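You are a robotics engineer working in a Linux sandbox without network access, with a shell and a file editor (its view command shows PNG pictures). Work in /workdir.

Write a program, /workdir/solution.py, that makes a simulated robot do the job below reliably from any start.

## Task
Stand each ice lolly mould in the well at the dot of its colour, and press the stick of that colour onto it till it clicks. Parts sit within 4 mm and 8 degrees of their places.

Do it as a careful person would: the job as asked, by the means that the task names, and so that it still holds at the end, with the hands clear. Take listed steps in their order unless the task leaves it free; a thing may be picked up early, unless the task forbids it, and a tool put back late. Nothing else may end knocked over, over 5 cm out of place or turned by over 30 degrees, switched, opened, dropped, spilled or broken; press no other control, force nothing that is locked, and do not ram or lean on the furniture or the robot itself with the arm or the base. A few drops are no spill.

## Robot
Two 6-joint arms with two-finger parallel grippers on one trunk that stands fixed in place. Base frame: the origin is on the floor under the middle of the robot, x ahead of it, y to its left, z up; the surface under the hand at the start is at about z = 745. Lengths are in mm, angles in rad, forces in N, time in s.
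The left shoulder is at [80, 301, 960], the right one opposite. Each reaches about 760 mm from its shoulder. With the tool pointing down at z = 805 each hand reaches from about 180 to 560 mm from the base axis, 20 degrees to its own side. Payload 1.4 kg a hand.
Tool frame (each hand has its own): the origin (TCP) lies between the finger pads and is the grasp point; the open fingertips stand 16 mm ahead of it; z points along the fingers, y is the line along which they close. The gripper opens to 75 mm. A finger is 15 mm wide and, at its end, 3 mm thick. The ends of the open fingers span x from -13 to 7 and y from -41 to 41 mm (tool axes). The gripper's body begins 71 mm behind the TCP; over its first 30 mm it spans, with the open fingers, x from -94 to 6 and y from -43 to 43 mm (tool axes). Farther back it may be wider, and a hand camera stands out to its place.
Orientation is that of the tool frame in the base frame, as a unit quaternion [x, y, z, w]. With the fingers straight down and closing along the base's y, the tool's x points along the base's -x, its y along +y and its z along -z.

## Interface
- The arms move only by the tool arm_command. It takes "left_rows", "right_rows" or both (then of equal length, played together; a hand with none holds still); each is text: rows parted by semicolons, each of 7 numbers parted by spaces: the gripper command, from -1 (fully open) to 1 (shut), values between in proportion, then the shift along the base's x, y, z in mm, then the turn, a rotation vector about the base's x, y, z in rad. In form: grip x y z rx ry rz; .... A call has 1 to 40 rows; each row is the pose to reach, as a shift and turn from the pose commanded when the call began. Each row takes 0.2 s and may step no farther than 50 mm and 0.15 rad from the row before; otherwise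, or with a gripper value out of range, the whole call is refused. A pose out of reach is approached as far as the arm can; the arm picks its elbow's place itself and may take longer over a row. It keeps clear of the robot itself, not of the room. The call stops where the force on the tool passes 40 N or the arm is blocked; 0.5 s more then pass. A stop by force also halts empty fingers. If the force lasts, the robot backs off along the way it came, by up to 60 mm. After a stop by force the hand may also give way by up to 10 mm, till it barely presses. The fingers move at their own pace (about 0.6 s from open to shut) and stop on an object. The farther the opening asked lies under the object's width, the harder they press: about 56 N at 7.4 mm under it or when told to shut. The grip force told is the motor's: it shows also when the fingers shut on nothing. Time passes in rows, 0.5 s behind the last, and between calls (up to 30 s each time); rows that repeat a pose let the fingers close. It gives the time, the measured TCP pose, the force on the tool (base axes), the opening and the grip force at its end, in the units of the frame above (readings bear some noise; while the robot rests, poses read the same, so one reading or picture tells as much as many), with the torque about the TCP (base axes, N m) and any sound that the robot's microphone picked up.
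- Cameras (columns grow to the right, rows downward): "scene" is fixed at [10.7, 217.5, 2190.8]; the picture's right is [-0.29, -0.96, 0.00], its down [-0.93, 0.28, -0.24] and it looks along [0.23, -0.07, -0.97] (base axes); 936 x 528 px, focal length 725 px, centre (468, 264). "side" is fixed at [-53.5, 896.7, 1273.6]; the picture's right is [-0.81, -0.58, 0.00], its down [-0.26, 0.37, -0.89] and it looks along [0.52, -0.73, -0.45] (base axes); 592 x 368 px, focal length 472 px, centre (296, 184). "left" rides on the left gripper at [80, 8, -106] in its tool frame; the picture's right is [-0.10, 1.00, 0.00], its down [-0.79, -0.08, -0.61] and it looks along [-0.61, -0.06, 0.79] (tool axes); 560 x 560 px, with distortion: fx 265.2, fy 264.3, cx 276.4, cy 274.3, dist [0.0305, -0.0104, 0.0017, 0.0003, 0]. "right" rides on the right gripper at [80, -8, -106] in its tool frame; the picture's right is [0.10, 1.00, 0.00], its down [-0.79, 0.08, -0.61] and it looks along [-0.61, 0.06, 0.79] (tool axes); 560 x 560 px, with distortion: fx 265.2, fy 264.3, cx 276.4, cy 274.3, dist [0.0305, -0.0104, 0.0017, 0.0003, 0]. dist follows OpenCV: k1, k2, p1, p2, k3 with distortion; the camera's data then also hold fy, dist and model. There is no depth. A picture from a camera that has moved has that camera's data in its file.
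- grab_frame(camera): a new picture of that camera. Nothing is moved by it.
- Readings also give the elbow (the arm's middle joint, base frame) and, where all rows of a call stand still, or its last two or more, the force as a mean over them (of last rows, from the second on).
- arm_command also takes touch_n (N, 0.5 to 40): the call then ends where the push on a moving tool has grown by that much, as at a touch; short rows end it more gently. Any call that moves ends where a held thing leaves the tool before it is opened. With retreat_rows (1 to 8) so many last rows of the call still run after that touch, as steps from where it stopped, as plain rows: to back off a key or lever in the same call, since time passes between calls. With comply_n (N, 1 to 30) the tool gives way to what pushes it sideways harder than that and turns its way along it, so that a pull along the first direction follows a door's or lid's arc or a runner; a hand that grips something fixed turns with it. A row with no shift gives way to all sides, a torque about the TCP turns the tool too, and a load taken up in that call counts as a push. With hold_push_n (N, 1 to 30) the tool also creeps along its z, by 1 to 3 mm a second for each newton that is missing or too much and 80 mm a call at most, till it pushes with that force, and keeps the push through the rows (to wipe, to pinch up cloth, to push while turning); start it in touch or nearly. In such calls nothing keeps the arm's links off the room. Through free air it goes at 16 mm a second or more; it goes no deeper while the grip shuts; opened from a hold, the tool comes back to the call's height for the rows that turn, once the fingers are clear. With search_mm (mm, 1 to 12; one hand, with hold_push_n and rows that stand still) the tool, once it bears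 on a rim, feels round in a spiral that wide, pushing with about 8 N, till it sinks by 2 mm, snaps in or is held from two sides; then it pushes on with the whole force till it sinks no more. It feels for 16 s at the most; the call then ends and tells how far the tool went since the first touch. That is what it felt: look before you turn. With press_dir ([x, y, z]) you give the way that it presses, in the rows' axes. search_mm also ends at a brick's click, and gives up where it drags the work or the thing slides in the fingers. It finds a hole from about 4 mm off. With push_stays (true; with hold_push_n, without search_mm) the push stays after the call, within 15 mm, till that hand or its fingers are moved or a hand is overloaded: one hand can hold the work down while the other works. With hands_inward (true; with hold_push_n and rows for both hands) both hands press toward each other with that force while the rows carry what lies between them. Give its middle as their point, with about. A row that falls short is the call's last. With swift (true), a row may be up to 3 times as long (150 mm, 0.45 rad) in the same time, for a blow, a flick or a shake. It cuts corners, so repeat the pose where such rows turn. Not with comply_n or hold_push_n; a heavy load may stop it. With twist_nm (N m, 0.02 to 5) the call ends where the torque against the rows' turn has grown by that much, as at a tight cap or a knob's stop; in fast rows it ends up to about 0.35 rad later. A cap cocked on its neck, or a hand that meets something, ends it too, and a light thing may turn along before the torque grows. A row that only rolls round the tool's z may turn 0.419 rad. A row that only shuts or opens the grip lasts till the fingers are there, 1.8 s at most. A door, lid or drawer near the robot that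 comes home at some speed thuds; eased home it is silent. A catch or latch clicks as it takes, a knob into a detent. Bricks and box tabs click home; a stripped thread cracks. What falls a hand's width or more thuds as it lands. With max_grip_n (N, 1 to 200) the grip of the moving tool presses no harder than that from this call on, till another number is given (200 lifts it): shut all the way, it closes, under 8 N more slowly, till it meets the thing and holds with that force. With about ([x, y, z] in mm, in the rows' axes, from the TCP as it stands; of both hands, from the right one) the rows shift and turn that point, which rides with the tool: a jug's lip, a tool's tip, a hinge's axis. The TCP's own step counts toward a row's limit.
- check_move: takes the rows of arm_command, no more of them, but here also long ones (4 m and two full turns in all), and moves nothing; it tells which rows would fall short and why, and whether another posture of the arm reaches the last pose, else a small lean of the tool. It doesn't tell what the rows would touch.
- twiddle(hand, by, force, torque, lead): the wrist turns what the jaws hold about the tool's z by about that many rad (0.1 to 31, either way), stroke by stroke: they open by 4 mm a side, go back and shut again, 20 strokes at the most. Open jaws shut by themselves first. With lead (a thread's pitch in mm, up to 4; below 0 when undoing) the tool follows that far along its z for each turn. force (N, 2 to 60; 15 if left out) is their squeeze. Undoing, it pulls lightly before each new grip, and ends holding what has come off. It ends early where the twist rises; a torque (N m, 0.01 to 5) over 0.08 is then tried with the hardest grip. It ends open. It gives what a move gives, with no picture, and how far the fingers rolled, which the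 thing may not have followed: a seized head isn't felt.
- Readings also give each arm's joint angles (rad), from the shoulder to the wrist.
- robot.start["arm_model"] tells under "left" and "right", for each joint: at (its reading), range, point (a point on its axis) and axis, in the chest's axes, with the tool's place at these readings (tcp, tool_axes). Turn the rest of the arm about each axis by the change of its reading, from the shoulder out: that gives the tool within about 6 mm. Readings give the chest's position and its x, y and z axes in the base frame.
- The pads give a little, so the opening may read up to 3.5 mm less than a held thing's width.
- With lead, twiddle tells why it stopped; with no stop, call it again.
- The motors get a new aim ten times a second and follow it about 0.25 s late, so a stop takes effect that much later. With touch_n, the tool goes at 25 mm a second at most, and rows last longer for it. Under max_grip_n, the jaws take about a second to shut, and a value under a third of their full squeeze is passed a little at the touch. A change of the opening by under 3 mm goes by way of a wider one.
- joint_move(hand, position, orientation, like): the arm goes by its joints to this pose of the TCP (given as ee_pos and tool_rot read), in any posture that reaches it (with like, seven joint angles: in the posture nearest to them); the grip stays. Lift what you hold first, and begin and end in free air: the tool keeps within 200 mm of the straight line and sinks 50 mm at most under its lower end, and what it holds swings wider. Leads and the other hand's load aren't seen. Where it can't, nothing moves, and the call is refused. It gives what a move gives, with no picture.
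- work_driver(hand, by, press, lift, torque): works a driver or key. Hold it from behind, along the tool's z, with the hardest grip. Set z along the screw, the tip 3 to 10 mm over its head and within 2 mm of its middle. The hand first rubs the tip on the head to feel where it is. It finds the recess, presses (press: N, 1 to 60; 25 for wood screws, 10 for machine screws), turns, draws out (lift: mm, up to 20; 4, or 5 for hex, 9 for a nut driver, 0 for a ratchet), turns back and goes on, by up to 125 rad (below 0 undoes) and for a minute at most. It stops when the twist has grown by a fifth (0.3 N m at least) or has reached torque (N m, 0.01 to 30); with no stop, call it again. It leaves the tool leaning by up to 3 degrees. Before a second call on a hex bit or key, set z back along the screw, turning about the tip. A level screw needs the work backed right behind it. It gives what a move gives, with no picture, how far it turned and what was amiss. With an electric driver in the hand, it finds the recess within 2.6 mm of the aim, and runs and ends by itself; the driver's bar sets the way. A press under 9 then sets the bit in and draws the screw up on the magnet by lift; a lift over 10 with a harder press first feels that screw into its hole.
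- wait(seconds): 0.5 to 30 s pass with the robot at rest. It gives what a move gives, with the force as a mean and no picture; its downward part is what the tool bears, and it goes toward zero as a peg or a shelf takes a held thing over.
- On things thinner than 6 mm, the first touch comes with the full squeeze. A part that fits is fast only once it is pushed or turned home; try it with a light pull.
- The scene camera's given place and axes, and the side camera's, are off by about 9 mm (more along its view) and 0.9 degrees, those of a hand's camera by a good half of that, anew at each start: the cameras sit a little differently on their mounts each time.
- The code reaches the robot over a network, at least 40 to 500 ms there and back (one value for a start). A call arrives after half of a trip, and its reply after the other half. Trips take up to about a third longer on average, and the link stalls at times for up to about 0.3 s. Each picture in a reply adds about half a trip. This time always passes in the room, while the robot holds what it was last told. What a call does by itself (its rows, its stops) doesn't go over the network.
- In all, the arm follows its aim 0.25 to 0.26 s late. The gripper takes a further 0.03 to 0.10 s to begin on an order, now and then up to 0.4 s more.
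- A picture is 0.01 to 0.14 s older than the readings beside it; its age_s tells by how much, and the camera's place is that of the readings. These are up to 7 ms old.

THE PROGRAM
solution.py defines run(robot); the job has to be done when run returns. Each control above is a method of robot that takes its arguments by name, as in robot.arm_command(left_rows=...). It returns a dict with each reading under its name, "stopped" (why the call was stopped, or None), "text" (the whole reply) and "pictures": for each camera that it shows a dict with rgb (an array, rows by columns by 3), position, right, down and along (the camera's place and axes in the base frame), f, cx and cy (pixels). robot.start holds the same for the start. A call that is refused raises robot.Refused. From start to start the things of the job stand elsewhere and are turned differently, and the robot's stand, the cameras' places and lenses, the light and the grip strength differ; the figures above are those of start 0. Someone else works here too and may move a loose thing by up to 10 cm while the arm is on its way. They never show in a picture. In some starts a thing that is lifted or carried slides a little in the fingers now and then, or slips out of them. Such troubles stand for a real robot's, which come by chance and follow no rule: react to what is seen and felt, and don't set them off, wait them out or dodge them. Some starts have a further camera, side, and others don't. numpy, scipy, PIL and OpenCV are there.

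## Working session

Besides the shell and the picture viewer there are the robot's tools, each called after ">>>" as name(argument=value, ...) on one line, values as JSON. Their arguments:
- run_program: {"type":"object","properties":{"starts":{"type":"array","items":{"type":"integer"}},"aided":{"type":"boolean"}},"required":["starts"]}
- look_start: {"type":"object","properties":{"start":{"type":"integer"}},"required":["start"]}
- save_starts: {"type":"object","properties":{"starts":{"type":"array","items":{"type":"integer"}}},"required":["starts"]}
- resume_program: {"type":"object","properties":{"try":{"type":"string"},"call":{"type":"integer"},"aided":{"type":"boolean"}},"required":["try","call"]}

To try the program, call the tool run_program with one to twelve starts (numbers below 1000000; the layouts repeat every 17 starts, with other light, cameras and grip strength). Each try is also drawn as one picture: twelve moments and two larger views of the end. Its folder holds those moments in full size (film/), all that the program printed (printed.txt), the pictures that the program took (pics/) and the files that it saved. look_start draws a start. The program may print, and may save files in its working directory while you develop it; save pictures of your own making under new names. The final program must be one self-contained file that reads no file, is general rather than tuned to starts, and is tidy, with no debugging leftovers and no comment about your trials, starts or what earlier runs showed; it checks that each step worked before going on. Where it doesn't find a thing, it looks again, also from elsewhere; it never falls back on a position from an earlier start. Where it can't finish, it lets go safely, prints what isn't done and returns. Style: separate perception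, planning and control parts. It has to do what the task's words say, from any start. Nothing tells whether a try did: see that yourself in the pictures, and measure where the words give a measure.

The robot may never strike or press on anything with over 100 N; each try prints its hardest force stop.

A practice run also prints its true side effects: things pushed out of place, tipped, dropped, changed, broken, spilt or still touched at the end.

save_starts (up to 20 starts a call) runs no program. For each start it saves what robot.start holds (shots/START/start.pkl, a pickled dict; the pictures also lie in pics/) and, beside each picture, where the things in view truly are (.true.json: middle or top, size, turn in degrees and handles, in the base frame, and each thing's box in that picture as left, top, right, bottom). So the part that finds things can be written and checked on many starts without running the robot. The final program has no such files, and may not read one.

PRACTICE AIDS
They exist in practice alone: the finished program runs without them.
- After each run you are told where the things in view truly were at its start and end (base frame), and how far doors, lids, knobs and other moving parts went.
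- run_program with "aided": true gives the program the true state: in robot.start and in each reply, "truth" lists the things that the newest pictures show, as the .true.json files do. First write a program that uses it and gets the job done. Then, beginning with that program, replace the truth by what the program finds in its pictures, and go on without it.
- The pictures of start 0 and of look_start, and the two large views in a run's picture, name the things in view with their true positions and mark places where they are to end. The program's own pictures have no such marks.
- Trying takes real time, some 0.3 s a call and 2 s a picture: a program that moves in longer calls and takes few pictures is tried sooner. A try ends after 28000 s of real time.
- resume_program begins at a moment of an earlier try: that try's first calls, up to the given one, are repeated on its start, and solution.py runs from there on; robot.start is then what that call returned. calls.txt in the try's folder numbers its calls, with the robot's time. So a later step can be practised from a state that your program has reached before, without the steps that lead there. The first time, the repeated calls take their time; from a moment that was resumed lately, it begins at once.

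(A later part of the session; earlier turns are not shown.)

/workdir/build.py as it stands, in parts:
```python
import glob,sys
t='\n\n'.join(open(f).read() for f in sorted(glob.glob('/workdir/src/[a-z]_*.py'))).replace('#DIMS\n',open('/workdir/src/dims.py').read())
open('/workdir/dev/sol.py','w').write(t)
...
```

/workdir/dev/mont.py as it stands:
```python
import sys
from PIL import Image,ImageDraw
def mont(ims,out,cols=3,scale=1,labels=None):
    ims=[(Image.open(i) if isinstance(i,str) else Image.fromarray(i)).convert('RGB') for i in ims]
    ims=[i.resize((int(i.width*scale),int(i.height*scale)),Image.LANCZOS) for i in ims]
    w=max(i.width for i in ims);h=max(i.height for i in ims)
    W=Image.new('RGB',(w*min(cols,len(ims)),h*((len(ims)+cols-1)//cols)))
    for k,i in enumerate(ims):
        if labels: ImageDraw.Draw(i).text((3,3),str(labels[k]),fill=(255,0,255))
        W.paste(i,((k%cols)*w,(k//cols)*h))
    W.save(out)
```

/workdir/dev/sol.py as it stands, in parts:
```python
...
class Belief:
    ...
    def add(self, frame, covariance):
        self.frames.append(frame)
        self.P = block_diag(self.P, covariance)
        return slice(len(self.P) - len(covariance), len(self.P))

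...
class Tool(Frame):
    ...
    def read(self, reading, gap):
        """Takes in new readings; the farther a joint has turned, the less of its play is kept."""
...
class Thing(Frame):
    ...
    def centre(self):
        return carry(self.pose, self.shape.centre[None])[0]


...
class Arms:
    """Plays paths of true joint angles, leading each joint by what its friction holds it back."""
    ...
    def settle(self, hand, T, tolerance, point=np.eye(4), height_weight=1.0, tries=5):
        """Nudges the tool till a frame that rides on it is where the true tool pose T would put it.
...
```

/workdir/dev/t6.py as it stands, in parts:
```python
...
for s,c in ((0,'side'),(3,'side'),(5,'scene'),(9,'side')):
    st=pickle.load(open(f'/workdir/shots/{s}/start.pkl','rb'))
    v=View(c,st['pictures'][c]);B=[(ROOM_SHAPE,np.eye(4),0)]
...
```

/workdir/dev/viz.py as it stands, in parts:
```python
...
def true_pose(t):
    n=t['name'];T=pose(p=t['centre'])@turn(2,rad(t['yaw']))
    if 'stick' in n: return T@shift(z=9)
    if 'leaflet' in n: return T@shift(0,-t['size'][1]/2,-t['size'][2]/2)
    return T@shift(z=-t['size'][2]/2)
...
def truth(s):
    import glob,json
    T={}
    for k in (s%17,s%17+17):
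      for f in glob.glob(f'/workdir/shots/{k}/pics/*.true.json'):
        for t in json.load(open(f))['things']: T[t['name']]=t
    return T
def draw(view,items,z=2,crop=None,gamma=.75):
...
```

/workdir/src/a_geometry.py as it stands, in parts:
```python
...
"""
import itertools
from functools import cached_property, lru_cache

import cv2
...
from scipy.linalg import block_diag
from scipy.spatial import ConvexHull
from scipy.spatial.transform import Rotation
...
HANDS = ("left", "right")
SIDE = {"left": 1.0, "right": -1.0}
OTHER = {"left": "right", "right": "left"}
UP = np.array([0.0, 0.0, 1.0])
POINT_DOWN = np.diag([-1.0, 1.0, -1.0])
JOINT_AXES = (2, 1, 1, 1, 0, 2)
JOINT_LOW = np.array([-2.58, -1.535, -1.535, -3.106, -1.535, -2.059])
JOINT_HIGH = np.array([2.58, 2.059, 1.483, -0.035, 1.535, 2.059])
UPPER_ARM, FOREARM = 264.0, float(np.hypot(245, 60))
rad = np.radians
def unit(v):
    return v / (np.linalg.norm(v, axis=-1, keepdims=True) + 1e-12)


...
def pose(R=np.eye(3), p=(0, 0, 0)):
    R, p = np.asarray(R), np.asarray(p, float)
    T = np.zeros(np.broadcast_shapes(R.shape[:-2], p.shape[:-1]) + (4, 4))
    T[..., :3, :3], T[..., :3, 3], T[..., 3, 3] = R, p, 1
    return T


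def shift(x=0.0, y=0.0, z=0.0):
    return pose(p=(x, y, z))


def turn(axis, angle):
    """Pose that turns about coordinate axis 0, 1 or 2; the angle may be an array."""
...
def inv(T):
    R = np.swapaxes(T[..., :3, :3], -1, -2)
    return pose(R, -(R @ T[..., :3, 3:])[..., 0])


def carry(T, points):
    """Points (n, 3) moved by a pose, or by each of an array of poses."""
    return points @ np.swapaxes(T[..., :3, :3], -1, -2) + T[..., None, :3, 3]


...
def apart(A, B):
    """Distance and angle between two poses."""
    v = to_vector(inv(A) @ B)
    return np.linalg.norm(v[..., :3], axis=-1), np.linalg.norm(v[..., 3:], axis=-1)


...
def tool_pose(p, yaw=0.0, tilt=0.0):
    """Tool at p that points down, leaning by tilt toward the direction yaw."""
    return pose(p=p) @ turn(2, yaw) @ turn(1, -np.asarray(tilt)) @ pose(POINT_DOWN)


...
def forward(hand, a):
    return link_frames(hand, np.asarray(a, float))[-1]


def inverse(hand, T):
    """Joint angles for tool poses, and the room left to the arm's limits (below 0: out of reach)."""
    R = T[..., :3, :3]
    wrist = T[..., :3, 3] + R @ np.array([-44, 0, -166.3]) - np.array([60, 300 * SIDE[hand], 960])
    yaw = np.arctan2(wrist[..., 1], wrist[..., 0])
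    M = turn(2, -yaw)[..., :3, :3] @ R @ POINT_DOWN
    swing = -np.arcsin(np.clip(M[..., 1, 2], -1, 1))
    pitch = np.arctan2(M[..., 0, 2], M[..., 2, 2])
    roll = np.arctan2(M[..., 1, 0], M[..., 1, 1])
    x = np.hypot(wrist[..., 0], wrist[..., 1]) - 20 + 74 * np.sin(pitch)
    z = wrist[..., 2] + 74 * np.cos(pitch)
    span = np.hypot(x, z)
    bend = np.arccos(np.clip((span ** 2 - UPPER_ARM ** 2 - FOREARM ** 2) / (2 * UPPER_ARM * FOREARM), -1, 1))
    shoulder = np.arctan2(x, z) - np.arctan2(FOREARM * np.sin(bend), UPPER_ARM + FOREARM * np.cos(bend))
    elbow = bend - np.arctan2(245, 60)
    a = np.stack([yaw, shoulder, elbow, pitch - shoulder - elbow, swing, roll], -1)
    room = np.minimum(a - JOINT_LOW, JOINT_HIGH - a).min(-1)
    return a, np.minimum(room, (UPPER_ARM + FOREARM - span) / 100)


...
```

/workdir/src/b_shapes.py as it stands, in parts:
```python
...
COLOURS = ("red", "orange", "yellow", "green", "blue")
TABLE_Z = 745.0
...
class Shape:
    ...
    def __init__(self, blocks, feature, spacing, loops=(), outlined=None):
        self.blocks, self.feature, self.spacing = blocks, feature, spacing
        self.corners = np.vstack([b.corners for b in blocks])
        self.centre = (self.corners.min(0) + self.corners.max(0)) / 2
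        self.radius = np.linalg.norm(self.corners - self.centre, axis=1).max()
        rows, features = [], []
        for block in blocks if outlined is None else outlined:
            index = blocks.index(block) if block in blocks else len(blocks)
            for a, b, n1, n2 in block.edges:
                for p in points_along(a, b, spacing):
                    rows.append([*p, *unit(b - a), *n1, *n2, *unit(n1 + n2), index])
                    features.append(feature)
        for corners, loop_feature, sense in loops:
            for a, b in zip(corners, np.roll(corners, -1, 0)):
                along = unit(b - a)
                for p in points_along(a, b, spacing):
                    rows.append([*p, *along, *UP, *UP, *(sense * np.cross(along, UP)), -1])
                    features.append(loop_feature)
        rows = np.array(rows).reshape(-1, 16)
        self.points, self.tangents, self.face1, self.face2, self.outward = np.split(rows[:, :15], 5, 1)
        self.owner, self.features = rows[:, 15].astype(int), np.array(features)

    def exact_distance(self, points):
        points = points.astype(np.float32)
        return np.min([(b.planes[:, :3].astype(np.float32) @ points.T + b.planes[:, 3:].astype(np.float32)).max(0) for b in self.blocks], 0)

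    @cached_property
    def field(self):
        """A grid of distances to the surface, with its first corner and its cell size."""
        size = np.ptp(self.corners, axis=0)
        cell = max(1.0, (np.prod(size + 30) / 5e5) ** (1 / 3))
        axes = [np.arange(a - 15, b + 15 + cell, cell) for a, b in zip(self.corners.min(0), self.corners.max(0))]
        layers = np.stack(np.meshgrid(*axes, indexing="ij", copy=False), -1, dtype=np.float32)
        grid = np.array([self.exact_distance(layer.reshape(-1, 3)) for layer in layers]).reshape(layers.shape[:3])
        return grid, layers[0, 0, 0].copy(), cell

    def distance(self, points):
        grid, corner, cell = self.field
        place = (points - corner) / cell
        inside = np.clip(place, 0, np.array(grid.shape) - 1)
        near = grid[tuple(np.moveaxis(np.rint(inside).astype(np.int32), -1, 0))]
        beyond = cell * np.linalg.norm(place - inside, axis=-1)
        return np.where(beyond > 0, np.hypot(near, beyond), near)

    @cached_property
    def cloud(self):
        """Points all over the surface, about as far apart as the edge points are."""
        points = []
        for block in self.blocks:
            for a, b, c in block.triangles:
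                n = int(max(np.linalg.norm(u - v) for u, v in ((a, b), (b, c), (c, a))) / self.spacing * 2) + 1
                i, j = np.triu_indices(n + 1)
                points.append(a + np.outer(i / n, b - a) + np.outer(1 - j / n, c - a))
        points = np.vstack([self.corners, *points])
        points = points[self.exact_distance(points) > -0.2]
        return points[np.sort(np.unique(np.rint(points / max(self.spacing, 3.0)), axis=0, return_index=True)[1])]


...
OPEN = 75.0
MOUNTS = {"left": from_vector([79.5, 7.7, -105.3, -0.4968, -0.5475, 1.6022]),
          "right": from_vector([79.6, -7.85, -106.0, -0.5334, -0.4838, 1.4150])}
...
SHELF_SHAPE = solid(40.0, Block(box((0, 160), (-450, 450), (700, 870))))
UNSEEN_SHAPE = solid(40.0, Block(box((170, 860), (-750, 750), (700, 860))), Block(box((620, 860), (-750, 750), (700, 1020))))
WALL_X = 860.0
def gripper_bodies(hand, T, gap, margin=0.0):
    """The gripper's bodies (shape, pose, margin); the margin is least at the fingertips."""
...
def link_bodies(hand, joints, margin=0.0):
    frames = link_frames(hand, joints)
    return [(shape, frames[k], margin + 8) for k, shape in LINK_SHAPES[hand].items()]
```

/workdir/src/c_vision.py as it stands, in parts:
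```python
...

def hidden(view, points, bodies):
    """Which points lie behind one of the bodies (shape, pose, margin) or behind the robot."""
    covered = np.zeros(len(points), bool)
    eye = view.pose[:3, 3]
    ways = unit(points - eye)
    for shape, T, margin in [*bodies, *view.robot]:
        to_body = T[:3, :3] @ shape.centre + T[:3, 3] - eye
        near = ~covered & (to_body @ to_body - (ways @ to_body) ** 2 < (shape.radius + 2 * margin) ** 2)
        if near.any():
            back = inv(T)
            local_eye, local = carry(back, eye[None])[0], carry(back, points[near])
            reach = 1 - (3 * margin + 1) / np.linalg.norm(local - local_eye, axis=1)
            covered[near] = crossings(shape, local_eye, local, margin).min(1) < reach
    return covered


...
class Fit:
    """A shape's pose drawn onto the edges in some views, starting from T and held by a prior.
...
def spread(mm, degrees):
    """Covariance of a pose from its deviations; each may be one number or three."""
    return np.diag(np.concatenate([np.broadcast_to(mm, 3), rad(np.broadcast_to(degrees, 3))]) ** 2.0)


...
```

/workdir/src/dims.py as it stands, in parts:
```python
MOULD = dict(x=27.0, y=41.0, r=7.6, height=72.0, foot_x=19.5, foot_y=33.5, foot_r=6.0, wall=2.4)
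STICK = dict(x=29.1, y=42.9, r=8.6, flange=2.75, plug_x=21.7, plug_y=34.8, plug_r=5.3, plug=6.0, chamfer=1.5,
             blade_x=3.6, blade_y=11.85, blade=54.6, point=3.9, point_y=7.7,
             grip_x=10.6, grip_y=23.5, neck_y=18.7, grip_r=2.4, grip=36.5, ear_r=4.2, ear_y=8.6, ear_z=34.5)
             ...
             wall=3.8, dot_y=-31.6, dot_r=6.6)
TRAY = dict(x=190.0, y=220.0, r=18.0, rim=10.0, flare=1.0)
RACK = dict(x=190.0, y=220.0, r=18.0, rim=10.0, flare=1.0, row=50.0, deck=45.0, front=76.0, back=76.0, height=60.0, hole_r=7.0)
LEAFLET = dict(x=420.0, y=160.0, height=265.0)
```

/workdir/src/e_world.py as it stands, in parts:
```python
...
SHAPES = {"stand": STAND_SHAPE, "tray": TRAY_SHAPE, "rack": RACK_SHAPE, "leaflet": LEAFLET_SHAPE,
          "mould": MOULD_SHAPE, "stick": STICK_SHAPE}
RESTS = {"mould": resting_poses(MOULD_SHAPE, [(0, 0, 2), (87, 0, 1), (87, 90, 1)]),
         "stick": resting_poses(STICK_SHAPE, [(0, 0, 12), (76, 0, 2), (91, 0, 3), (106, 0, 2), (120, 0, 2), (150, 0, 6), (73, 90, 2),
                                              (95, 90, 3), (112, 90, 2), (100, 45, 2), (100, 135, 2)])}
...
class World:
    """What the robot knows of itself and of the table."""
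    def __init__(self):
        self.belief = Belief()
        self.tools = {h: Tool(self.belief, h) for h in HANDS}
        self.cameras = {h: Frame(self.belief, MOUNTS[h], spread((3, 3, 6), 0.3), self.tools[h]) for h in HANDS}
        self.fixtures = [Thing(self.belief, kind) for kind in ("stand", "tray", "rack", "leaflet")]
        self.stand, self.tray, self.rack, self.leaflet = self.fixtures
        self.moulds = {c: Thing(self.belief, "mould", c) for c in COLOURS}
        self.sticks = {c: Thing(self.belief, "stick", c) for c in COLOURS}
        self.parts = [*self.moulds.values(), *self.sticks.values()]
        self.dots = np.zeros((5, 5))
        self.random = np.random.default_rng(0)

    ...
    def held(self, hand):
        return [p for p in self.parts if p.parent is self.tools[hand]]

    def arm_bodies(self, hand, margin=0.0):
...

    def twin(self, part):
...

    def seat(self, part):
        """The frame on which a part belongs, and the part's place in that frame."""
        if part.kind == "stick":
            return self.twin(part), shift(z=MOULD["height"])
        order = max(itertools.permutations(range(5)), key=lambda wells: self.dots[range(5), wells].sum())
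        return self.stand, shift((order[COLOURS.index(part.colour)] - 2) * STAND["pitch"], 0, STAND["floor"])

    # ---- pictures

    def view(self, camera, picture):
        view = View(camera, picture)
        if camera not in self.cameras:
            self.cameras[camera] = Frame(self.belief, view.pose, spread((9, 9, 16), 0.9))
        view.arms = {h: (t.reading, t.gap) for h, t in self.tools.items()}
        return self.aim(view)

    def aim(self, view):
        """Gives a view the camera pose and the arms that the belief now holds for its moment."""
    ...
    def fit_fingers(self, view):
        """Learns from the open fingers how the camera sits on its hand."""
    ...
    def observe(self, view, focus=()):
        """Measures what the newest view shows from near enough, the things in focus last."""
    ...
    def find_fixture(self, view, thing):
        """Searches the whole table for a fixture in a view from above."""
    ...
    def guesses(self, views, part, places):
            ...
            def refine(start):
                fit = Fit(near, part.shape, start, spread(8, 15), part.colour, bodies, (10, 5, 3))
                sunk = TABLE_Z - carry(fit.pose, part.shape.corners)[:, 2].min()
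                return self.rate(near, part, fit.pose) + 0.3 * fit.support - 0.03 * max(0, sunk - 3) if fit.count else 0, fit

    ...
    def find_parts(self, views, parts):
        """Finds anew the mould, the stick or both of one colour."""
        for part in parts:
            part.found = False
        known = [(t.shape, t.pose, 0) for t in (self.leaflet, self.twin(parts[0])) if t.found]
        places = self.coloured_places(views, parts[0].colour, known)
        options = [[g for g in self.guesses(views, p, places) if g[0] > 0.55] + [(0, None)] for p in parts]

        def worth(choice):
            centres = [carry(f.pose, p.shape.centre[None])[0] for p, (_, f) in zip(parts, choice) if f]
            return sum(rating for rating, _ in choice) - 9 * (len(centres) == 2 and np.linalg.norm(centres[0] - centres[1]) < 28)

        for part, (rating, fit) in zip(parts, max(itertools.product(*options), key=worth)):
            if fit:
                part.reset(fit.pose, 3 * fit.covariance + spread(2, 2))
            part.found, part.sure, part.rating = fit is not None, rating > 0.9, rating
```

```bash
cd /workdir; python3 - <<'E'
s=open('src/dims.py').read()
s=s.replace("LEAFLET = dict(x=420.0, y=160.0,","LEAFLET = dict(x=420.0, y=149.0,").replace("TRAY = dict(x=190.0, y=220.0, r=18.0, rim=10.0, flare=1.0)","TRAY = dict(x=189.5, y=220.3, r=16.5, rim=9.0, flare=0.3)")
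s=s.replace("RACK = dict(x=190.0, y=220.0, r=18.0, rim=10.0, flare=1.0, row=50.0, deck=45.0,","RACK = dict(x=190.0, y=221.5, r=18.0, rim=10.0, flare=1.0, row=50.0, deck=46.0,")
open('src/dims.py','w').write(s)
s=open('src/a_geometry.py').read()
s=s.replace('''    room = np.minimum(a - JOINT_LOW, JOINT_HIGH - a).min(-1)
    return a, np.minimum(room, (UPPER_ARM + FOREARM - span) / 100)
''','''    return a, joint_room(a) - np.maximum(span - UPPER_ARM - FOREARM, 0) / 100


def joint_room(a):
    return np.minimum(a - JOINT_LOW, JOINT_HIGH - a).min(-1)
''').replace("JOINT_LOW = np.array([-2.58, -1.535, -1.535,","JOINT_LOW = np.array([-2.58, -1.535, -1.27,")
open('src/a_geometry.py','w').write(s)
s=open('src/e_world.py').read()
s=s.replace("                fit = Fit(near, part.shape, start, spread(8, 15), part.colour, bodies, (10, 5, 3))",
"""                standing = part.kind == "mould" and start[2, 2] > 0.99
                fit = Fit(near, part.shape, start, spread((8, 8, 2), (1, 1, 15)) if standing else spread(8, 15), part.colour, bodies)""")
s=s.replace("rating > 0.9, rating","rating > 1.03, rating")
open('src/e_world.py','w').write(s)
E
cat > src/f_grasps.py <<'E'
# ======================================================================================
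# Planning: clearances and grasps
# ======================================================================================

GRASP = np.dtype([("pose", float, (4, 4)), ("width", float), ("opening", float), ("cost", float), ("hold", int)])

# Where a part may be held: closing axis, width, height on the part, depths of that point in the fingers, cost.
HOLDS = {"mould": ((0, 27.0, 60, (0, 8), 0.0), (1, 41.0, 60, (0, 8), 0.4), (0, 23.0, 20, (3, 11), 1.0), (1, 37.0, 20, (3, 11), 1.2)),
         "stick": ((0, 10.6, 22, (5, 11), 0.0), (0, 10.6, 28, (9,), 0.3), (1, 24.0, 19, (5, 11), 1.2),
                   (1, 42.9, 0, (6, 11), 0.6), (0, 29.1, 0, (6, 11), 0.9),
                   (0, 3.6, -24, (6,), 0.3), (0, 3.6, -40, (4, 11), 0.3), (1, 11.9, -22, (6,), 0.7), (1, 11.9, -38, (6, 11), 0.7))}
STANDOFF = 55.0


def clearance(bodies, obstacles, enough=25.0, hopeless=-4.0):
    """For bodies with arrays of poses, the least gap to the obstacles, up to enough."""
    count = max(len(T) for _, T, _ in [*bodies, *obstacles] if T.ndim == 3)
    least = np.full(count, enough)
    for shape, T, margin in sorted(bodies, key=lambda body: body[0].radius):
        for other, U, other_margin in obstacles:
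            relative = np.broadcast_to(inv(U) @ T, (count, 4, 4))
            middle = carry(relative, shape.centre[None])[:, 0]
            rough = np.linalg.norm(np.maximum(np.maximum(other.low - middle, middle - other.high), 0), axis=1)
            near = np.flatnonzero((rough - shape.radius - margin - other_margin < least) & (least > hopeless))
            for some in np.array_split(near, len(near) // 300 + 1) if len(near) else ():
                gaps = other.distance(carry(relative[some].astype(np.float32), shape.cloud)).min(1)
                least[some] = np.minimum(least[some], gaps - margin - other_margin)
    return least


def table_clearance(bodies):
    """For bodies with arrays of poses, the least gap to the table and to the wall behind it."""
    gaps = []
    for shape, T, margin in bodies:
        corners = carry(T, shape.corners)
        gaps.append(np.minimum(corners[..., 2].min(-1) - TABLE_Z, WALL_X - corners[..., 0].max(-1)) - margin)
    return np.min(gaps, 0)


@lru_cache(None)
def grasps_of(kind):
    """Tool poses in a part's frame at which the fingers touch nothing but the faces they pinch."""
    grasps = []
    for hold, (axis, width, height, depths, cost) in enumerate(HOLDS[kind]):
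        for angle, flip, depth in itertools.product(rad(np.arange(0, 360, 15)), (0, np.pi), depths):
            T = shift(z=height) @ turn(2, np.pi / 2 * (1 - axis)) @ turn(1, angle) @ pose(POINT_DOWN) @ turn(2, flip) @ shift(2, 0, -depth)
            grasps.append((T, width, width + 20, cost + 0.03 * depth, hold))
    grasps = np.array(grasps, GRASP)
    gaps = [clearance(gripper_bodies("left", grasps["pose"] @ shift(z=-back), grasps["width"] + spare), [(SHAPES[kind], np.eye(4), 0)])
            for back, spare in ((0, 7), (12, 12), (28, 12))]
    return grasps[np.min(gaps, 0) > 1.4]


def varied(grasps, count, angle=0.45):
    """The cheapest grasps that differ from each other."""
    grasps, chosen = grasps[np.argsort(grasps["cost"], kind="stable")], []
    left = np.ones(len(grasps), bool)
    while left.any() and len(chosen) < count:
        chosen.append(left.argmax())
        mm, turned = apart(grasps["pose"][chosen[-1]], grasps["pose"])
        left &= (turned > angle) | (mm > 16)
    return grasps[chosen]


def shortfall(value, wanted, cost):
    """A cost that grows from 0 at the wanted value to the given cost at 0."""
    return cost * np.maximum(1 - value / wanted, 0) ** 2
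E
cat > src/g_planner.py <<'E'
# ======================================================================================
# Planning: routes, picks, hand-overs and places
# ======================================================================================

PARKED = {h: inverse(h, tool_pose((185, 540 * s, 1010), rad(62 * s), rad(12)))[0] for h, s in SIDE.items()}
EASY_JOINTS = np.array([0.0, 0.2, 0.1, -0.9, 0.0, 0.0])
JOINT_LEVERS = np.array([450, 450, 350, 220, 180, 110])
ENTRY_HEIGHTS = {"mould": (0, 15, 36, 60, 88), "stick": (0, 12, 35, 66, 98)}
HALF_TURN = turn(2, np.pi)

Pick = namedtuple("Pick", "hand grasp cost handovers")
Handover = namedtuple("Handover", "grasp meeting cost")


class Planner:
    """Chooses poses and paths from what the world model holds; it moves nothing."""

    def __init__(self, world):
        self.world = world
        self.random = np.random.default_rng(1)
        self.turns = pose(Rotation.random(1500, random_state=2).as_matrix())

    # ---- what an arm can do

    def reach(self, hand, poses):
        """True joint angles for tool poses, and the room that they and their readings leave."""
        joints, room = inverse(hand, poses)
        return joints, np.minimum(room, joint_room(joints - self.world.tools[hand].offsets))

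    def obstacles(self, *without):
        world = self.world
        things = [(t.shape, t.pose, 0 if t.sure else 6) for t in world.fixtures + world.parts if t.found and t not in without]
        return things + [(SHELF_SHAPE, np.eye(4), 4)] + [(UNSEEN_SHAPE, np.eye(4), 0)] * (not world.surveyed)

    def gaps(self, bodies, obstacles, enough=12.0):
        return np.minimum(clearance(bodies, obstacles, enough), table_clearance(bodies))

    def arm_gaps(self, hand, joints, opening, obstacles, enough=12.0):
        bodies = gripper_bodies(hand, forward(hand, joints), opening) + link_bodies(hand, joints)[1:]
        return self.gaps(bodies, obstacles, enough)

    def rate_stations(self, hand, stations, obstacles, least):
        """The cost of going through some stations (tool poses, opening), for each of an array of options."""
        solved = [self.reach(hand, poses) for poses, _ in stations]
        room = np.min([r for _, r in solved], 0)
        gap = np.where(room > 0.03, 12.0, -np.inf)
        for (joints, _), (_, opening) in zip(solved, stations):
            alive = gap > least
            if alive.any():
                opening = np.broadcast_to(opening, gap.shape)[alive]
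                gap[alive] = np.minimum(gap[alive], self.arm_gaps(hand, joints[alive], opening, obstacles))
        awkward = (((solved[0][0] - EASY_JOINTS) / (9, 2, 3, 1.5, 1.3, 3)) ** 2).sum(-1)
        return np.where(gap > least, shortfall(np.maximum(gap, -9), 8, 4) + shortfall(room, 0.25, 1.5) + awkward, np.inf)

    # ---- routes through free air

    def route(self, hand, goal, opening):
        """Joint angles that lead from the present ones to the goal, clear of everything; or None."""
        world, tool = self.world, self.world.tools[hand]
        load = world.held(hand)
        obstacles = self.obstacles(*load) + world.arm_bodies(OTHER[hand])

        def gaps(joints):
            gap = self.arm_gaps(hand, joints, opening, obstacles, 22.0)
            for part in load:
                gap = np.minimum(gap, self.gaps([(part.shape, forward(hand, joints) @ part.local, 0)], obstacles, 22.0))
            return gap

        def length(a, b):
            return np.linalg.norm((a - b) * JOINT_LEVERS, axis=-1)

        ends = np.array([tool.joints, goal])
        end_gaps = gaps(ends)

        def passable(joints):
            wanted = np.minimum(20, (end_gaps - 1.5 + 0.2 * length(joints[:, None], ends)).min(1))
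            return gaps(joints) >= wanted

        nodes = [ends]
        for T in forward(hand, ends):
            inward = unit(np.array([60, 300 * SIDE[hand], 0]) - T[:3, 3] * (1, 1, 0))
            moves = [up * UP + back * inward for up in (0, 45, 100, 170) for back in (0, 60, 140)][1:] + [-b * T[:3, 2] for b in (40, 90)]
            nodes.append(inverse(hand, pose(p=moves) @ T)[0])
        mixed = np.linspace(*ends, 40) + self.random.normal(size=(40, 6)) * (0.3, 0.3, 0.3, 0.3, 0.2, 0.2) + (0, -0.35, 0.1, 0, 0, 0)
        nodes = np.vstack(nodes + [mixed, PARKED[hand]])
        nodes[2:] = np.clip(nodes[2:], JOINT_LOW + 0.1, JOINT_HIGH - 0.1)
        nodes = np.vstack([ends, nodes[2:][passable(nodes[2:])]])
        lengths, checked = length(nodes[:, None], nodes) + 25, set()
        for _ in range(150):
            previous = shortest_path(lengths, indices=1, return_predecessors=True)[1]
            if previous[0] < 0:
                return None
            way = [0]
            while way[-1] != 1:
                way.append(previous[way[-1]])
            for i, j in zip(way, way[1:]):
                if (i, j) not in checked and not passable(np.linspace(nodes[i], nodes[j], int(lengths[i, j] / 14) + 2)).all():
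                    lengths[i, j] = lengths[j, i] = 0
                    break
                checked.add((i, j))
            else:
                return nodes[way[1:]]
        return None

    def vantage(self, part, earlier):
        """An empty hand and its joint angles for a near, clear look at a thing from a new side; or None."""
        world, best = self.world, (np.inf, None)
        points = carry(part.pose, part.shape.cloud[::len(part.shape.cloud) // 50])
        yaw, tilt, roll, distance = (self.random.uniform(a, b, 700) for a, b in ((-2, 2), (0, 1.1), (-1.2, 1.2), (190, 380)))
        sights = tool_pose((0, 0, 0), yaw, tilt) @ turn(2, roll)
        for hand in (h for h in HANDS if not world.held(h)):
            tools = pose(p=part.centre - (distance + part.shape.radius - 50)[:, None] * sights[:, :3, 2]) @ sights @ turn(1, 0.27) @ shift(-80, 0, 106)
            novelty = sum(np.exp(-(np.linalg.norm(sights[:, :3, 2] - unit(part.centre - eye), axis=1) / 0.4) ** 2) for eye in earlier)
            joints, room = self.reach(hand, tools)
            travel = np.linalg.norm((joints - world.tools[hand].joints) * JOINT_LEVERS, axis=1)
            costs = np.where(room > 0.1, distance / 100 + 2 * novelty + travel / 900, np.inf)
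            order = np.argsort(costs)[:min(60, np.isfinite(costs).sum())]
            if len(order):
                order = order[self.arm_gaps(hand, joints[order], OPEN, self.obstacles(), 25.0) > 22]
            for k in order[:30]:
                eye = (tools[k] @ MOUNTS[hand])[:3, 3]
                cost = costs[k] + 4 * blocked(eye, points, world.bodies(part)).mean()
                best = min(best, (cost, (hand, joints[k])), key=lambda option: option[0])
        return best[1]

    # ---- picking up

    def picks(self, part, hand, least):
        """The grasps that a hand can take on a part where it lies, with their costs."""
        grasps = grasps_of(part.kind)
        grasps = grasps[self.reach(hand, part.pose @ grasps["pose"])[1] > 0.03]
        narrow = grasps.copy()
        narrow["opening"] -= 9
        narrow["cost"] += 0.7
        grasps = np.concatenate([grasps, narrow])
        if len(grasps):
            stations = [(part.pose @ grasps["pose"] @ shift(z=-back), grasps["opening"]) for back in (0, 12, 30, STANDOFF)]
            grasps["cost"] += self.rate_stations(hand, stations, self.obstacles(part), least)
        return grasps[np.isfinite(grasps["cost"])]

    def lift(self, part, hand, T, width, slack=0.0):
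        """Tool poses from T on that draw a part out from where it lies, and their cost; or None."""
        place, obstacles = part.pose, self.obstacles(part)
        axis = place[:3, 2] * np.sign(place[2, 2])
        if part.kind == "stick" and place[2, 2] > 0.9:
            ways = [[h * axis] for h in (72, 64)]
            around = self.obstacles(part, self.world.rack, self.world.twin(part))
        else:
            sideways = [unit(s * axis * (1, 1, 0)) for s in (-1, 1)] + [turn(2, a)[:3, 0] for a in rad(np.arange(0, 360, 30))]
            ways = [[70 * UP], [30 * UP, 30 * UP - 45 * T[:3, 2]], [4 * UP, 4 * UP - 60 * T[:3, 2]]]
            ways += [[h * UP, h * UP + d * way, 70 * UP + d * way] for d in (20, 40, 70) for h in (8, 3, 16) for way in sideways]
            around = obstacles
        resting = min(1.5, clearance([(part.shape, place[None], 0)], around)[0]) - 1.0 - slack
        best = None
        for batch in (ways[:3], ways[3:]):
            if not batch or best and best[1] < 1.0:
                break
            moves = np.array([np.concatenate([np.linspace(a, b, 12 // len(way) + 1)[1:] for a, b in zip([0 * UP, *way], way)]) for way in batch])
            part_gaps = clearance([(part.shape, pose(p=moves.reshape(-1, 3)) @ place, 0)], around, 6.0).reshape(len(batch), -1)
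            lengths = np.linalg.norm(moves[:, -1, :2], axis=1) * (len(batch) > 3)
            costs = np.where(part_gaps.min(1) >= resting, shortfall(part_gaps[:, 2:], 6, 1.5).mean(1) + lengths / 100, np.inf)
            for k in np.argsort(costs)[:min(8, np.isfinite(costs).sum())]:
                joints, room = self.reach(hand, pose(p=moves[k]) @ T)
                gap = self.arm_gaps(hand, joints, width, obstacles).min()
                cost = costs[k] + shortfall(gap, 4, 1.5)
                if room.min() > 0.01 and gap > 0.5 - slack and (best is None or cost < best[1]):
                    best = (pose(p=batch[k]) @ T, cost)
        return best

    def fetch(self, part, least=1.5, slack=0.0):
        """The best pick of a part that leads on to its seat, or only to a better place; or None."""
        finals = {h: self.finals(part, h) for h in HANDS}
        picks = {h: self.picks(part, h, least) for h in HANDS if not self.world.held(h)}
        best, lifts = None, {}
        for handovers in (0, 1, 2, 3) if part.kind == "stick" or part.pose[2, 2] < 0.9 else (0,):
            options = []
            for hand, grasps in picks.items():
                if len(grasps) and len(finals[HANDS[(HANDS.index(hand) + handovers) % 2]]):
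                    grasps = grasps.copy()
                    if handovers == 0:
                        grasps["cost"] += self.seatings(part, hand, grasps)[0]
                    options += [(hand, g) for g in varied(grasps[np.isfinite(grasps["cost"])], 12 if handovers < 2 else 5)]
            for hand, grasp in sorted(options, key=lambda option: option[1]["cost"]):
                cost = grasp["cost"] + 3.0 * handovers
                if best and cost + 1.5 * handovers >= best.cost:
                    break
                key = (hand, grasp["pose"].tobytes())
                if key not in lifts:
                    lifts[key] = self.lift(part, hand, part.pose @ grasp["pose"], grasp["width"], slack)
                step = lifts[key] and (handovers == 0 or self.handover(part, hand, grasp, handovers, finals))
                if step:
                    cost += lifts[key][1] + (step.cost if handovers else 0)
                    if best is None or cost < best.cost:
                        best = Pick(hand, grasp, cost, handovers)
        return best

    def fetch_aside(self, part, least=1.5, slack=0.0):
        """The best pick of a part after which it can be put down somewhere easy; or None."""
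        options = [(h, g) for h in HANDS if not self.world.held(h) for g in varied(self.picks(part, h, least), 10)]
        for hand, grasp in sorted(options, key=lambda option: option[1]["cost"]):
            lift = self.lift(part, hand, part.pose @ grasp["pose"], grasp["width"], slack)
            if lift and self.free_place(part, hand, grasp) is not None:
                return Pick(hand, grasp, grasp["cost"] + lift[1] + 9, None)
        return None

    # ---- putting down

    def seatings(self, part, hand, grasps):
        """For each grasp, the cost of setting the part on its seat and which way round it then goes."""
        frame, local = self.world.seat(part)
        costs = []
        for way in (np.eye(4), HALF_TURN):
            tools = frame.pose @ local @ way @ grasps["pose"]
            stations = [(tools, grasps["width"] + 9)] + [(shift(z=h) @ tools, grasps["width"]) for h in ENTRY_HEIGHTS[part.kind][2:]]
            stations += [(tools @ shift(z=-back), grasps["width"] + 9) for back in (15, 40)]
            lean = np.arccos(-tools[:, 2, 2])
            costs.append(self.rate_stations(hand, stations, self.obstacles(part), 1.5) + 1.5 * lean ** 2)
        return np.min(costs, 0), np.argmin(costs, 0)

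    def finals(self, part, hand):
        """The grasps with which a hand can set a part on its seat, with their costs."""
        grasps = grasps_of(part.kind)
        grasps = grasps[(grasps["pose"][:, 2, 2] < -0.2) & (grasps["hold"] < {"mould": 2, "stick": 5}[part.kind])]
        grasps["cost"] = 2 * grasps["cost"] + self.seatings(part, hand, grasps)[0]
        return varied(grasps[np.isfinite(grasps["cost"])], 50, 0.2)

    def free_place(self, part, hand, grasp):
        """A resting pose for a held part on a free spot of the table that is easy to reach; or None."""
        rests = RESTS[part.kind]
        rests = rests[rests[:, 2, 2] > 0.99] if part.kind == "mould" else rests[rests[:, 2, 2] < 0.5]
        rests = np.concatenate([rests, turn(2, np.pi) @ rests, rests @ HALF_TURN])
        spots = np.array(list(itertools.product(range(270, 460, 45), range(-330, 480, 45), [0])), float)
        for shape, T, _ in self.world.bodies(part):
            spots = spots[shape.distance(carry(inv(T), spots + (TABLE_Z + 15) * UP)) > 75]
        poses = (pose(p=spots)[:, None] @ rests).reshape(-1, 4, 4)
        poses[:, 2, 3] += TABLE_Z + 1.5 - carry(poses, part.shape.corners)[..., 2].min(1)
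        easy = (350, 330) if part.kind == "mould" else (340, -150)
        costs = np.linalg.norm(poses[:, :2, 3] - easy, axis=1) / 120 + (carry(poses, part.shape.centre[None])[:, 0, 2] - TABLE_Z) / 4
        costs += np.where(self.reach(hand, poses @ grasp["pose"])[1] > 0.1, 0, np.inf)
        costs += np.where(table_clearance(gripper_bodies(hand, poses @ grasp["pose"], grasp["width"])) > 1.5, 0, np.inf)
        order = np.argsort(costs)[:min(200, np.isfinite(costs).sum())]
        if not len(order):
            return None
        tools = poses[order] @ grasp["pose"]
        stations = [(T, grasp["width"] + 16) for T in (tools, shift(z=50) @ tools, tools @ shift(z=-40))]
        costs = costs[order] + self.rate_stations(hand, stations, self.obstacles(part), 1.5)
        return poses[order[costs.argmin()]] if np.isfinite(costs.min()) else None

    # ---- from one hand to the other

    def takers(self, hand, grasp, options):
        """Those options for the other hand that keep clear of a hand's grasp, coming and going."""
        taker = OTHER[hand]
        options = options[options["pose"][:, :3, 2] @ grasp["pose"][:3, 2] < 0.4]
        gap = np.full(len(options), 12.0)
        for back, away in ((0, 0), (20, 0), (STANDOFF, 0), (0, 20), (0, 45)):
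            alive = gap > 3
            if alive.any():
                giving = gripper_bodies(hand, grasp["pose"] @ shift(z=-away), grasp["width"] + (0 if back else 12))
                opening = options["width"][alive] + (0 if away else 16)
                gap[alive] = np.minimum(gap[alive], clearance(gripper_bodies(taker, options["pose"][alive] @ shift(z=-back), opening), giving, 12.0, 3))
        options["opening"] = options["width"] + 16
        options["cost"] += shortfall(gap, 11, 5)
        return options[gap > 3]

    def meeting(self, part, hand, grasp, taken):
        """A pose of the part in the air where both hands can hold it, and its cost; or None."""
        places = np.array(list(itertools.product((330, 400), (-90, 0, 90), (900, 970))), float)
        poses = (pose(p=places)[:, None] @ self.turns).reshape(-1, 4, 4)
        costs = (poses[:, 2, 3] - 900) / 300
        for h, G in ((hand, grasp["pose"]), (OTHER[hand], taken["pose"])):
            for back in (0, STANDOFF):
                joints, room = self.reach(h, poses @ G @ shift(z=-back))
                costs = costs + 0.3 * (((joints - EASY_JOINTS) / (3, 2, 2, 1.5, 1.3, 2.2)) ** 2).sum(1)
                poses, costs = poses[room > 0.15], costs[room > 0.15]
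        order = np.argsort(costs)[:60]
        if not len(order):
            return None
        poses, costs, obstacles = poses[order], costs[order], self.obstacles(part)
        arms = {}
        for h, G in ((hand, grasp["pose"]), (OTHER[hand], taken["pose"])):
            joints = inverse(h, poses @ G)[0]
            arms[h] = (gripper_bodies(h, poses @ G, 40.0), link_bodies(h, joints))
            costs += np.where(self.arm_gaps(h, joints, OPEN, obstacles, 25.0) > 22, 0, np.inf)
        for h in HANDS:
            costs += np.where(clearance(arms[h][1], arms[OTHER[h]][0] + arms[OTHER[h]][1]) > 15, 0, np.inf)
        return (poses[costs.argmin()], costs.min()) if np.isfinite(costs.min()) else None

    def handover(self, part, hand, grasp, count, finals):
        """The first of so many hand-overs that end in a grasp fit for the seat; or None."""
        spare = grasps_of(part.kind)
        options = finals[OTHER[hand]] if count == 1 else varied(spare[spare["hold"] >= {"mould": 2, "stick": 3}[part.kind]], 90, 0.7)
        for taken in varied(self.takers(hand, grasp, options), 4, 0.7):
            rest = count == 1 or self.handover(part, OTHER[hand], taken, count - 1, finals)
            meeting = rest and self.meeting(part, hand, grasp, taken)
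            if meeting:
                return Handover(taken, meeting[0], taken["cost"] + 0.5 * meeting[1] + (rest.cost if count > 1 else 0))
        return None
E
python3 - <<'E'
s=open('/workdir/src/a_geometry.py').read()
s=s.replace("import itertools\n","import itertools\nfrom collections import namedtuple\n").replace("from scipy.spatial import ConvexHull","from scipy.sparse.csgraph import shortest_path\nfrom scipy.spatial import ConvexHull")
open('/workdir/src/a_geometry.py','w').write(s)
s=open('/workdir/src/b_shapes.py').read()
s=s.replace('''        self.centre = (self.corners.min(0) + self.corners.max(0)) / 2
        self.radius = np.linalg.norm(self.corners - self.centre, axis=1).max()
        rows''','''        self.low, self.high = self.corners.min(0), self.corners.max(0)
        self.centre = (self.low + self.high) / 2
        self.radius = np.linalg.norm(self.corners - self.centre, axis=1).max()
        rows''')
s=s.replace("size = np.ptp(self.corners, axis=0)\n        cell = max(1.0, (np.prod(size + 30) / 5e5) ** (1 / 3))","cell = max(1.0, float(np.prod(self.high - self.low + 30) / 1e6) ** (1 / 3))").replace("zip(self.corners.min(0), self.corners.max(0))]","zip(self.low, self.high)]")
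a=s.index("        grid, corner, cell = self.field");b=s.index("    @cached_property\n    def cloud")
s=s[:a]+'''        grid, corner, cell = self.field
        index, beyond = 0, 0
        for axis, size in enumerate(grid.shape):
            place = (points[..., axis] - corner[axis]) / cell
            inside = np.clip(place, 0, size - 1)
            index, beyond = index * size + (inside + 0.5).astype(np.int32), beyond + (place - inside) ** 2
        near = grid.ravel()[index]
        return np.where(beyond > 0, np.sqrt(near ** 2 + cell ** 2 * beyond), near)

'''+s[b:]
s=s.replace("return_index=True)[1])]\n","return_index=True)[1])].astype(np.float32)\n")
open('/workdir/src/b_shapes.py','w').write(s)
s=open('/workdir/src/c_vision.py').read()
s=s.replace('''def hidden(view, points, bodies):
    """Which points lie behind one of the bodies (shape, pose, margin) or behind the robot."""
    covered = np.zeros(len(points), bool)
    eye = view.pose[:3, 3]
''','''def hidden(view, points, bodies):
    return blocked(view.pose[:3, 3], points, [*bodies, *view.robot])


def blocked(eye, points, bodies):
    """Which points lie behind one of the bodies (shape, pose, margin)."""
    covered = np.zeros(len(points), bool)
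''').replace("for shape, T, margin in [*bodies, *view.robot]:","for shape, T, margin in bodies:")
open('/workdir/src/c_vision.py','w').write(s)
s=open('/workdir/src/e_world.py').read()
s=s.replace("        self.dots = np.zeros((5, 5))\n","        self.dots, self.surveyed = np.zeros((5, 5)), False\n")
open('/workdir/src/e_world.py','w').write(s)
E
python3 build.py; cd dev; cat > mkstates.py <<'E'
# perception on the saved start pictures -> true-anchored full poses of all layouts (for planner tests)
from viz import *
from t9 import report
import os
S=pickle.load(open('states.pkl','rb')) if os.path.exists('states.pkl') else {}
for lay in map(int,sys.argv[1:]):
    tr=truth(lay);best={};out={}
    def name(t): return [k for k in tr if {'tray':'teal','rack':'grey'}.get(t.kind,t.kind) in k and (t.colour or '') in k]
    for s in (lay,lay+17):
        st=pickle.load(open(f'/workdir/shots/{s}/start.pkl','rb'))
        class R: start=st
        w=World();arms=Arms(R,w);V=[w.view(c,st['pictures'][c]) for c in('scene','side','left','right')]
        for v in V[2:]: w.fit_fingers(v)
        ok=[w.find_fixture(V[0],t) for t in (w.tray,w.leaflet,w.stand,w.rack)]
        for v in V[1:]: w.observe(w.aim(v))
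        for v in V: w.aim(v)
        for c in COLOURS: w.find_parts(V,[w.moulds[c],w.sticks[c]])
        msg=[]
        # rigid 2D alignment to truth
        A=[];B=[]
        for t in w.fixtures[:3]+w.parts:
            if t.found and name(t):
                c=carry(t.pose,np.array([[0,0,-9. if t.kind=='stick' else 0]]))[0,:2];q=np.array(tr[name(t)[0]]['centre'][:2])
                if np.linalg.norm(c-q)<35: A.append(c);B.append(q)
        M=cv2.estimateAffinePartial2D(np.array(A),np.array(B),method=cv2.LMEDS)[0];Al=turn(2,np.arctan2(M[1,0],M[0,0]));Al[:2,3]=np.median(np.array(B)-np.array(A)@Al[:2,:2].T,0)
        for t in w.fixtures+w.parts:
            n=name(t)
            if not t.found: msg.append(f'{t} missing');continue
            T=Al@t.pose;r=getattr(t,'rating',1)
            if n and t.kind!='leaflet':
                q=tr[n[0]];c=carry(T,np.array([[0,0,-9. if t.kind=='stick' else q['size'][2]/2]]))[0];e=np.linalg.norm(c-q['centre']);dt=abs(np.degrees(np.arccos(T[2,2]))-q['tilt'])
                if e>9 or dt>8: msg.append(f'{t} off {e:.0f}mm {dt:.0f}deg r{r:.2f}');r-=1
                T[:3,3]+=q['centre']-c
                if t.kind!='stick': T=true_pose(q)
            if r>best.get(str(t),-9): best[str(t)]=r;out[str(t)]=T
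        print(s,ok.count(True),msg,flush=True)
    for n,q in tr.items():
        if 'mould' in n: out[n.replace(' lolly','')]=true_pose(q)
    S[lay]=out;print('  bad:',[k for k,r in best.items() if r<.5],len(out))
    pickle.dump(out,open(f'state{lay}.pkl','wb'))
E
export OMP_NUM_THREADS=1 OPENBLAS_NUM_THREADS=1; (python3 mkstates.py 0 1 2 3 4 5 6 7 8 > m1.txt 2>&1 &  python3 mkstates.py 9 10 11 12 13 14 15 16 > m2.txt 2>&1; wait); cat m1.txt m2.txt
```

```text
0 4 []
17 4 []
  bad: [] 14
1 4 []
18 4 []
  bad: [] 14
2 3 ['rack missing']
19 4 []
  bad: [] 14
3 4 []
20 4 []
  bad: [] 14
4 4 []
21 4 []
  bad: [] 14
5 4 []
22 3 ['stand missing', 'blue stick off 40mm 4deg r0.81']
  bad: [] 14
6 4 []
23 4 []
  bad: [] 14
7 4 []
24 4 ['tray off 16mm 0deg r1.00', 'red stick off 10mm 8deg r0.94']
  bad: [] 14
8 4 ['blue stick off 12mm 6deg r0.74']
25 4 []
  bad: [] 14
9 4 []
26 4 []
  bad: [] 14
10 4 []
27 4 []
  bad: [] 14
11 4 []
28 4 []
  bad: [] 14
12 4 []
29 4 ['yellow stick missing']
  bad: [] 14
13 4 []
30 4 []
  bad: [] 14
14 4 []
31 4 ['green stick off 7mm 8deg r0.81']
  bad: [] 14
15 4 ['red mould missing', 'green mould off 39mm 1deg r0.64', 'blue mould missing', 'green stick missing', 'blue stick missing']
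32 4 ['red mould off 593mm 2deg r0.62', 'green mould off 36mm 1deg r0.69', 'blue mould missing', 'red stick off 9mm 166deg r0.68', 'green stick missing', 'blue stick missing']
  bad: ['green mould', 'red mould'] 12
16 4 []
33 4 ['red mould off 10mm 1deg r0.55', 'orange mould off 18mm 1deg r0.71', 'green mould off 19mm 1deg r0.79', 'blue mould off 13mm 1deg r0.72', 'orange stick off 12mm 4deg r0.78']
  bad: [] 14
```

```bash
cd /workdir
cd dev; cat > t11.py <<'E'
from viz import *
ims=[]
for s in map(int,sys.argv[1:]):
    st=pickle.load(open(f'/workdir/shots/{s}/start.pkl','rb'))
    class R: start=st
    w=World();arms=Arms(R,w);V=[w.view(c,st['pictures'][c]) for c in('scene','side','left','right')]
    for v in V[2:]: w.fit_fingers(v)
    ok=[w.find_fixture(V[0],t) for t in (w.tray,w.leaflet,w.stand,w.rack)]
    for v in V[1:]: print(s,v.camera,{str(k):x for k,x in w.observe(w.aim(v)).items()})
    for v in V: w.aim(v);ims.append(cv2.resize(draw(v,[(t.shape,t.pose,w.bodies(t)) for t in w.fixtures if t.found],z=1),None,fx=470/v.size[0],fy=470/v.size[0])[:300])
mont(ims,'/workdir/v/a.png',4)
E
python3 t11.py 15 32 33 24
```

```text
15 side {'stand': True, 'tray': True, 'rack': True, 'leaflet': True}
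15 left {'stand': True, 'tray': True, 'leaflet': True}
15 right {'rack': True, 'leaflet': True}
32 side {'stand': True, 'tray': True, 'rack': True, 'leaflet': True}
32 left {'stand': True, 'tray': True, 'leaflet': None}
32 right {'rack': True, 'leaflet': None}
33 side {'stand': True, 'tray': True, 'rack': None, 'leaflet': True}
33 left {'tray': True, 'leaflet': None}
33 right {'rack': True, 'leaflet': None}
24 side {'stand': True, 'tray': True, 'rack': True, 'leaflet': True}
24 left {'stand': None, 'tray': True, 'leaflet': None}
24 right {'rack': True, 'leaflet': None}
```

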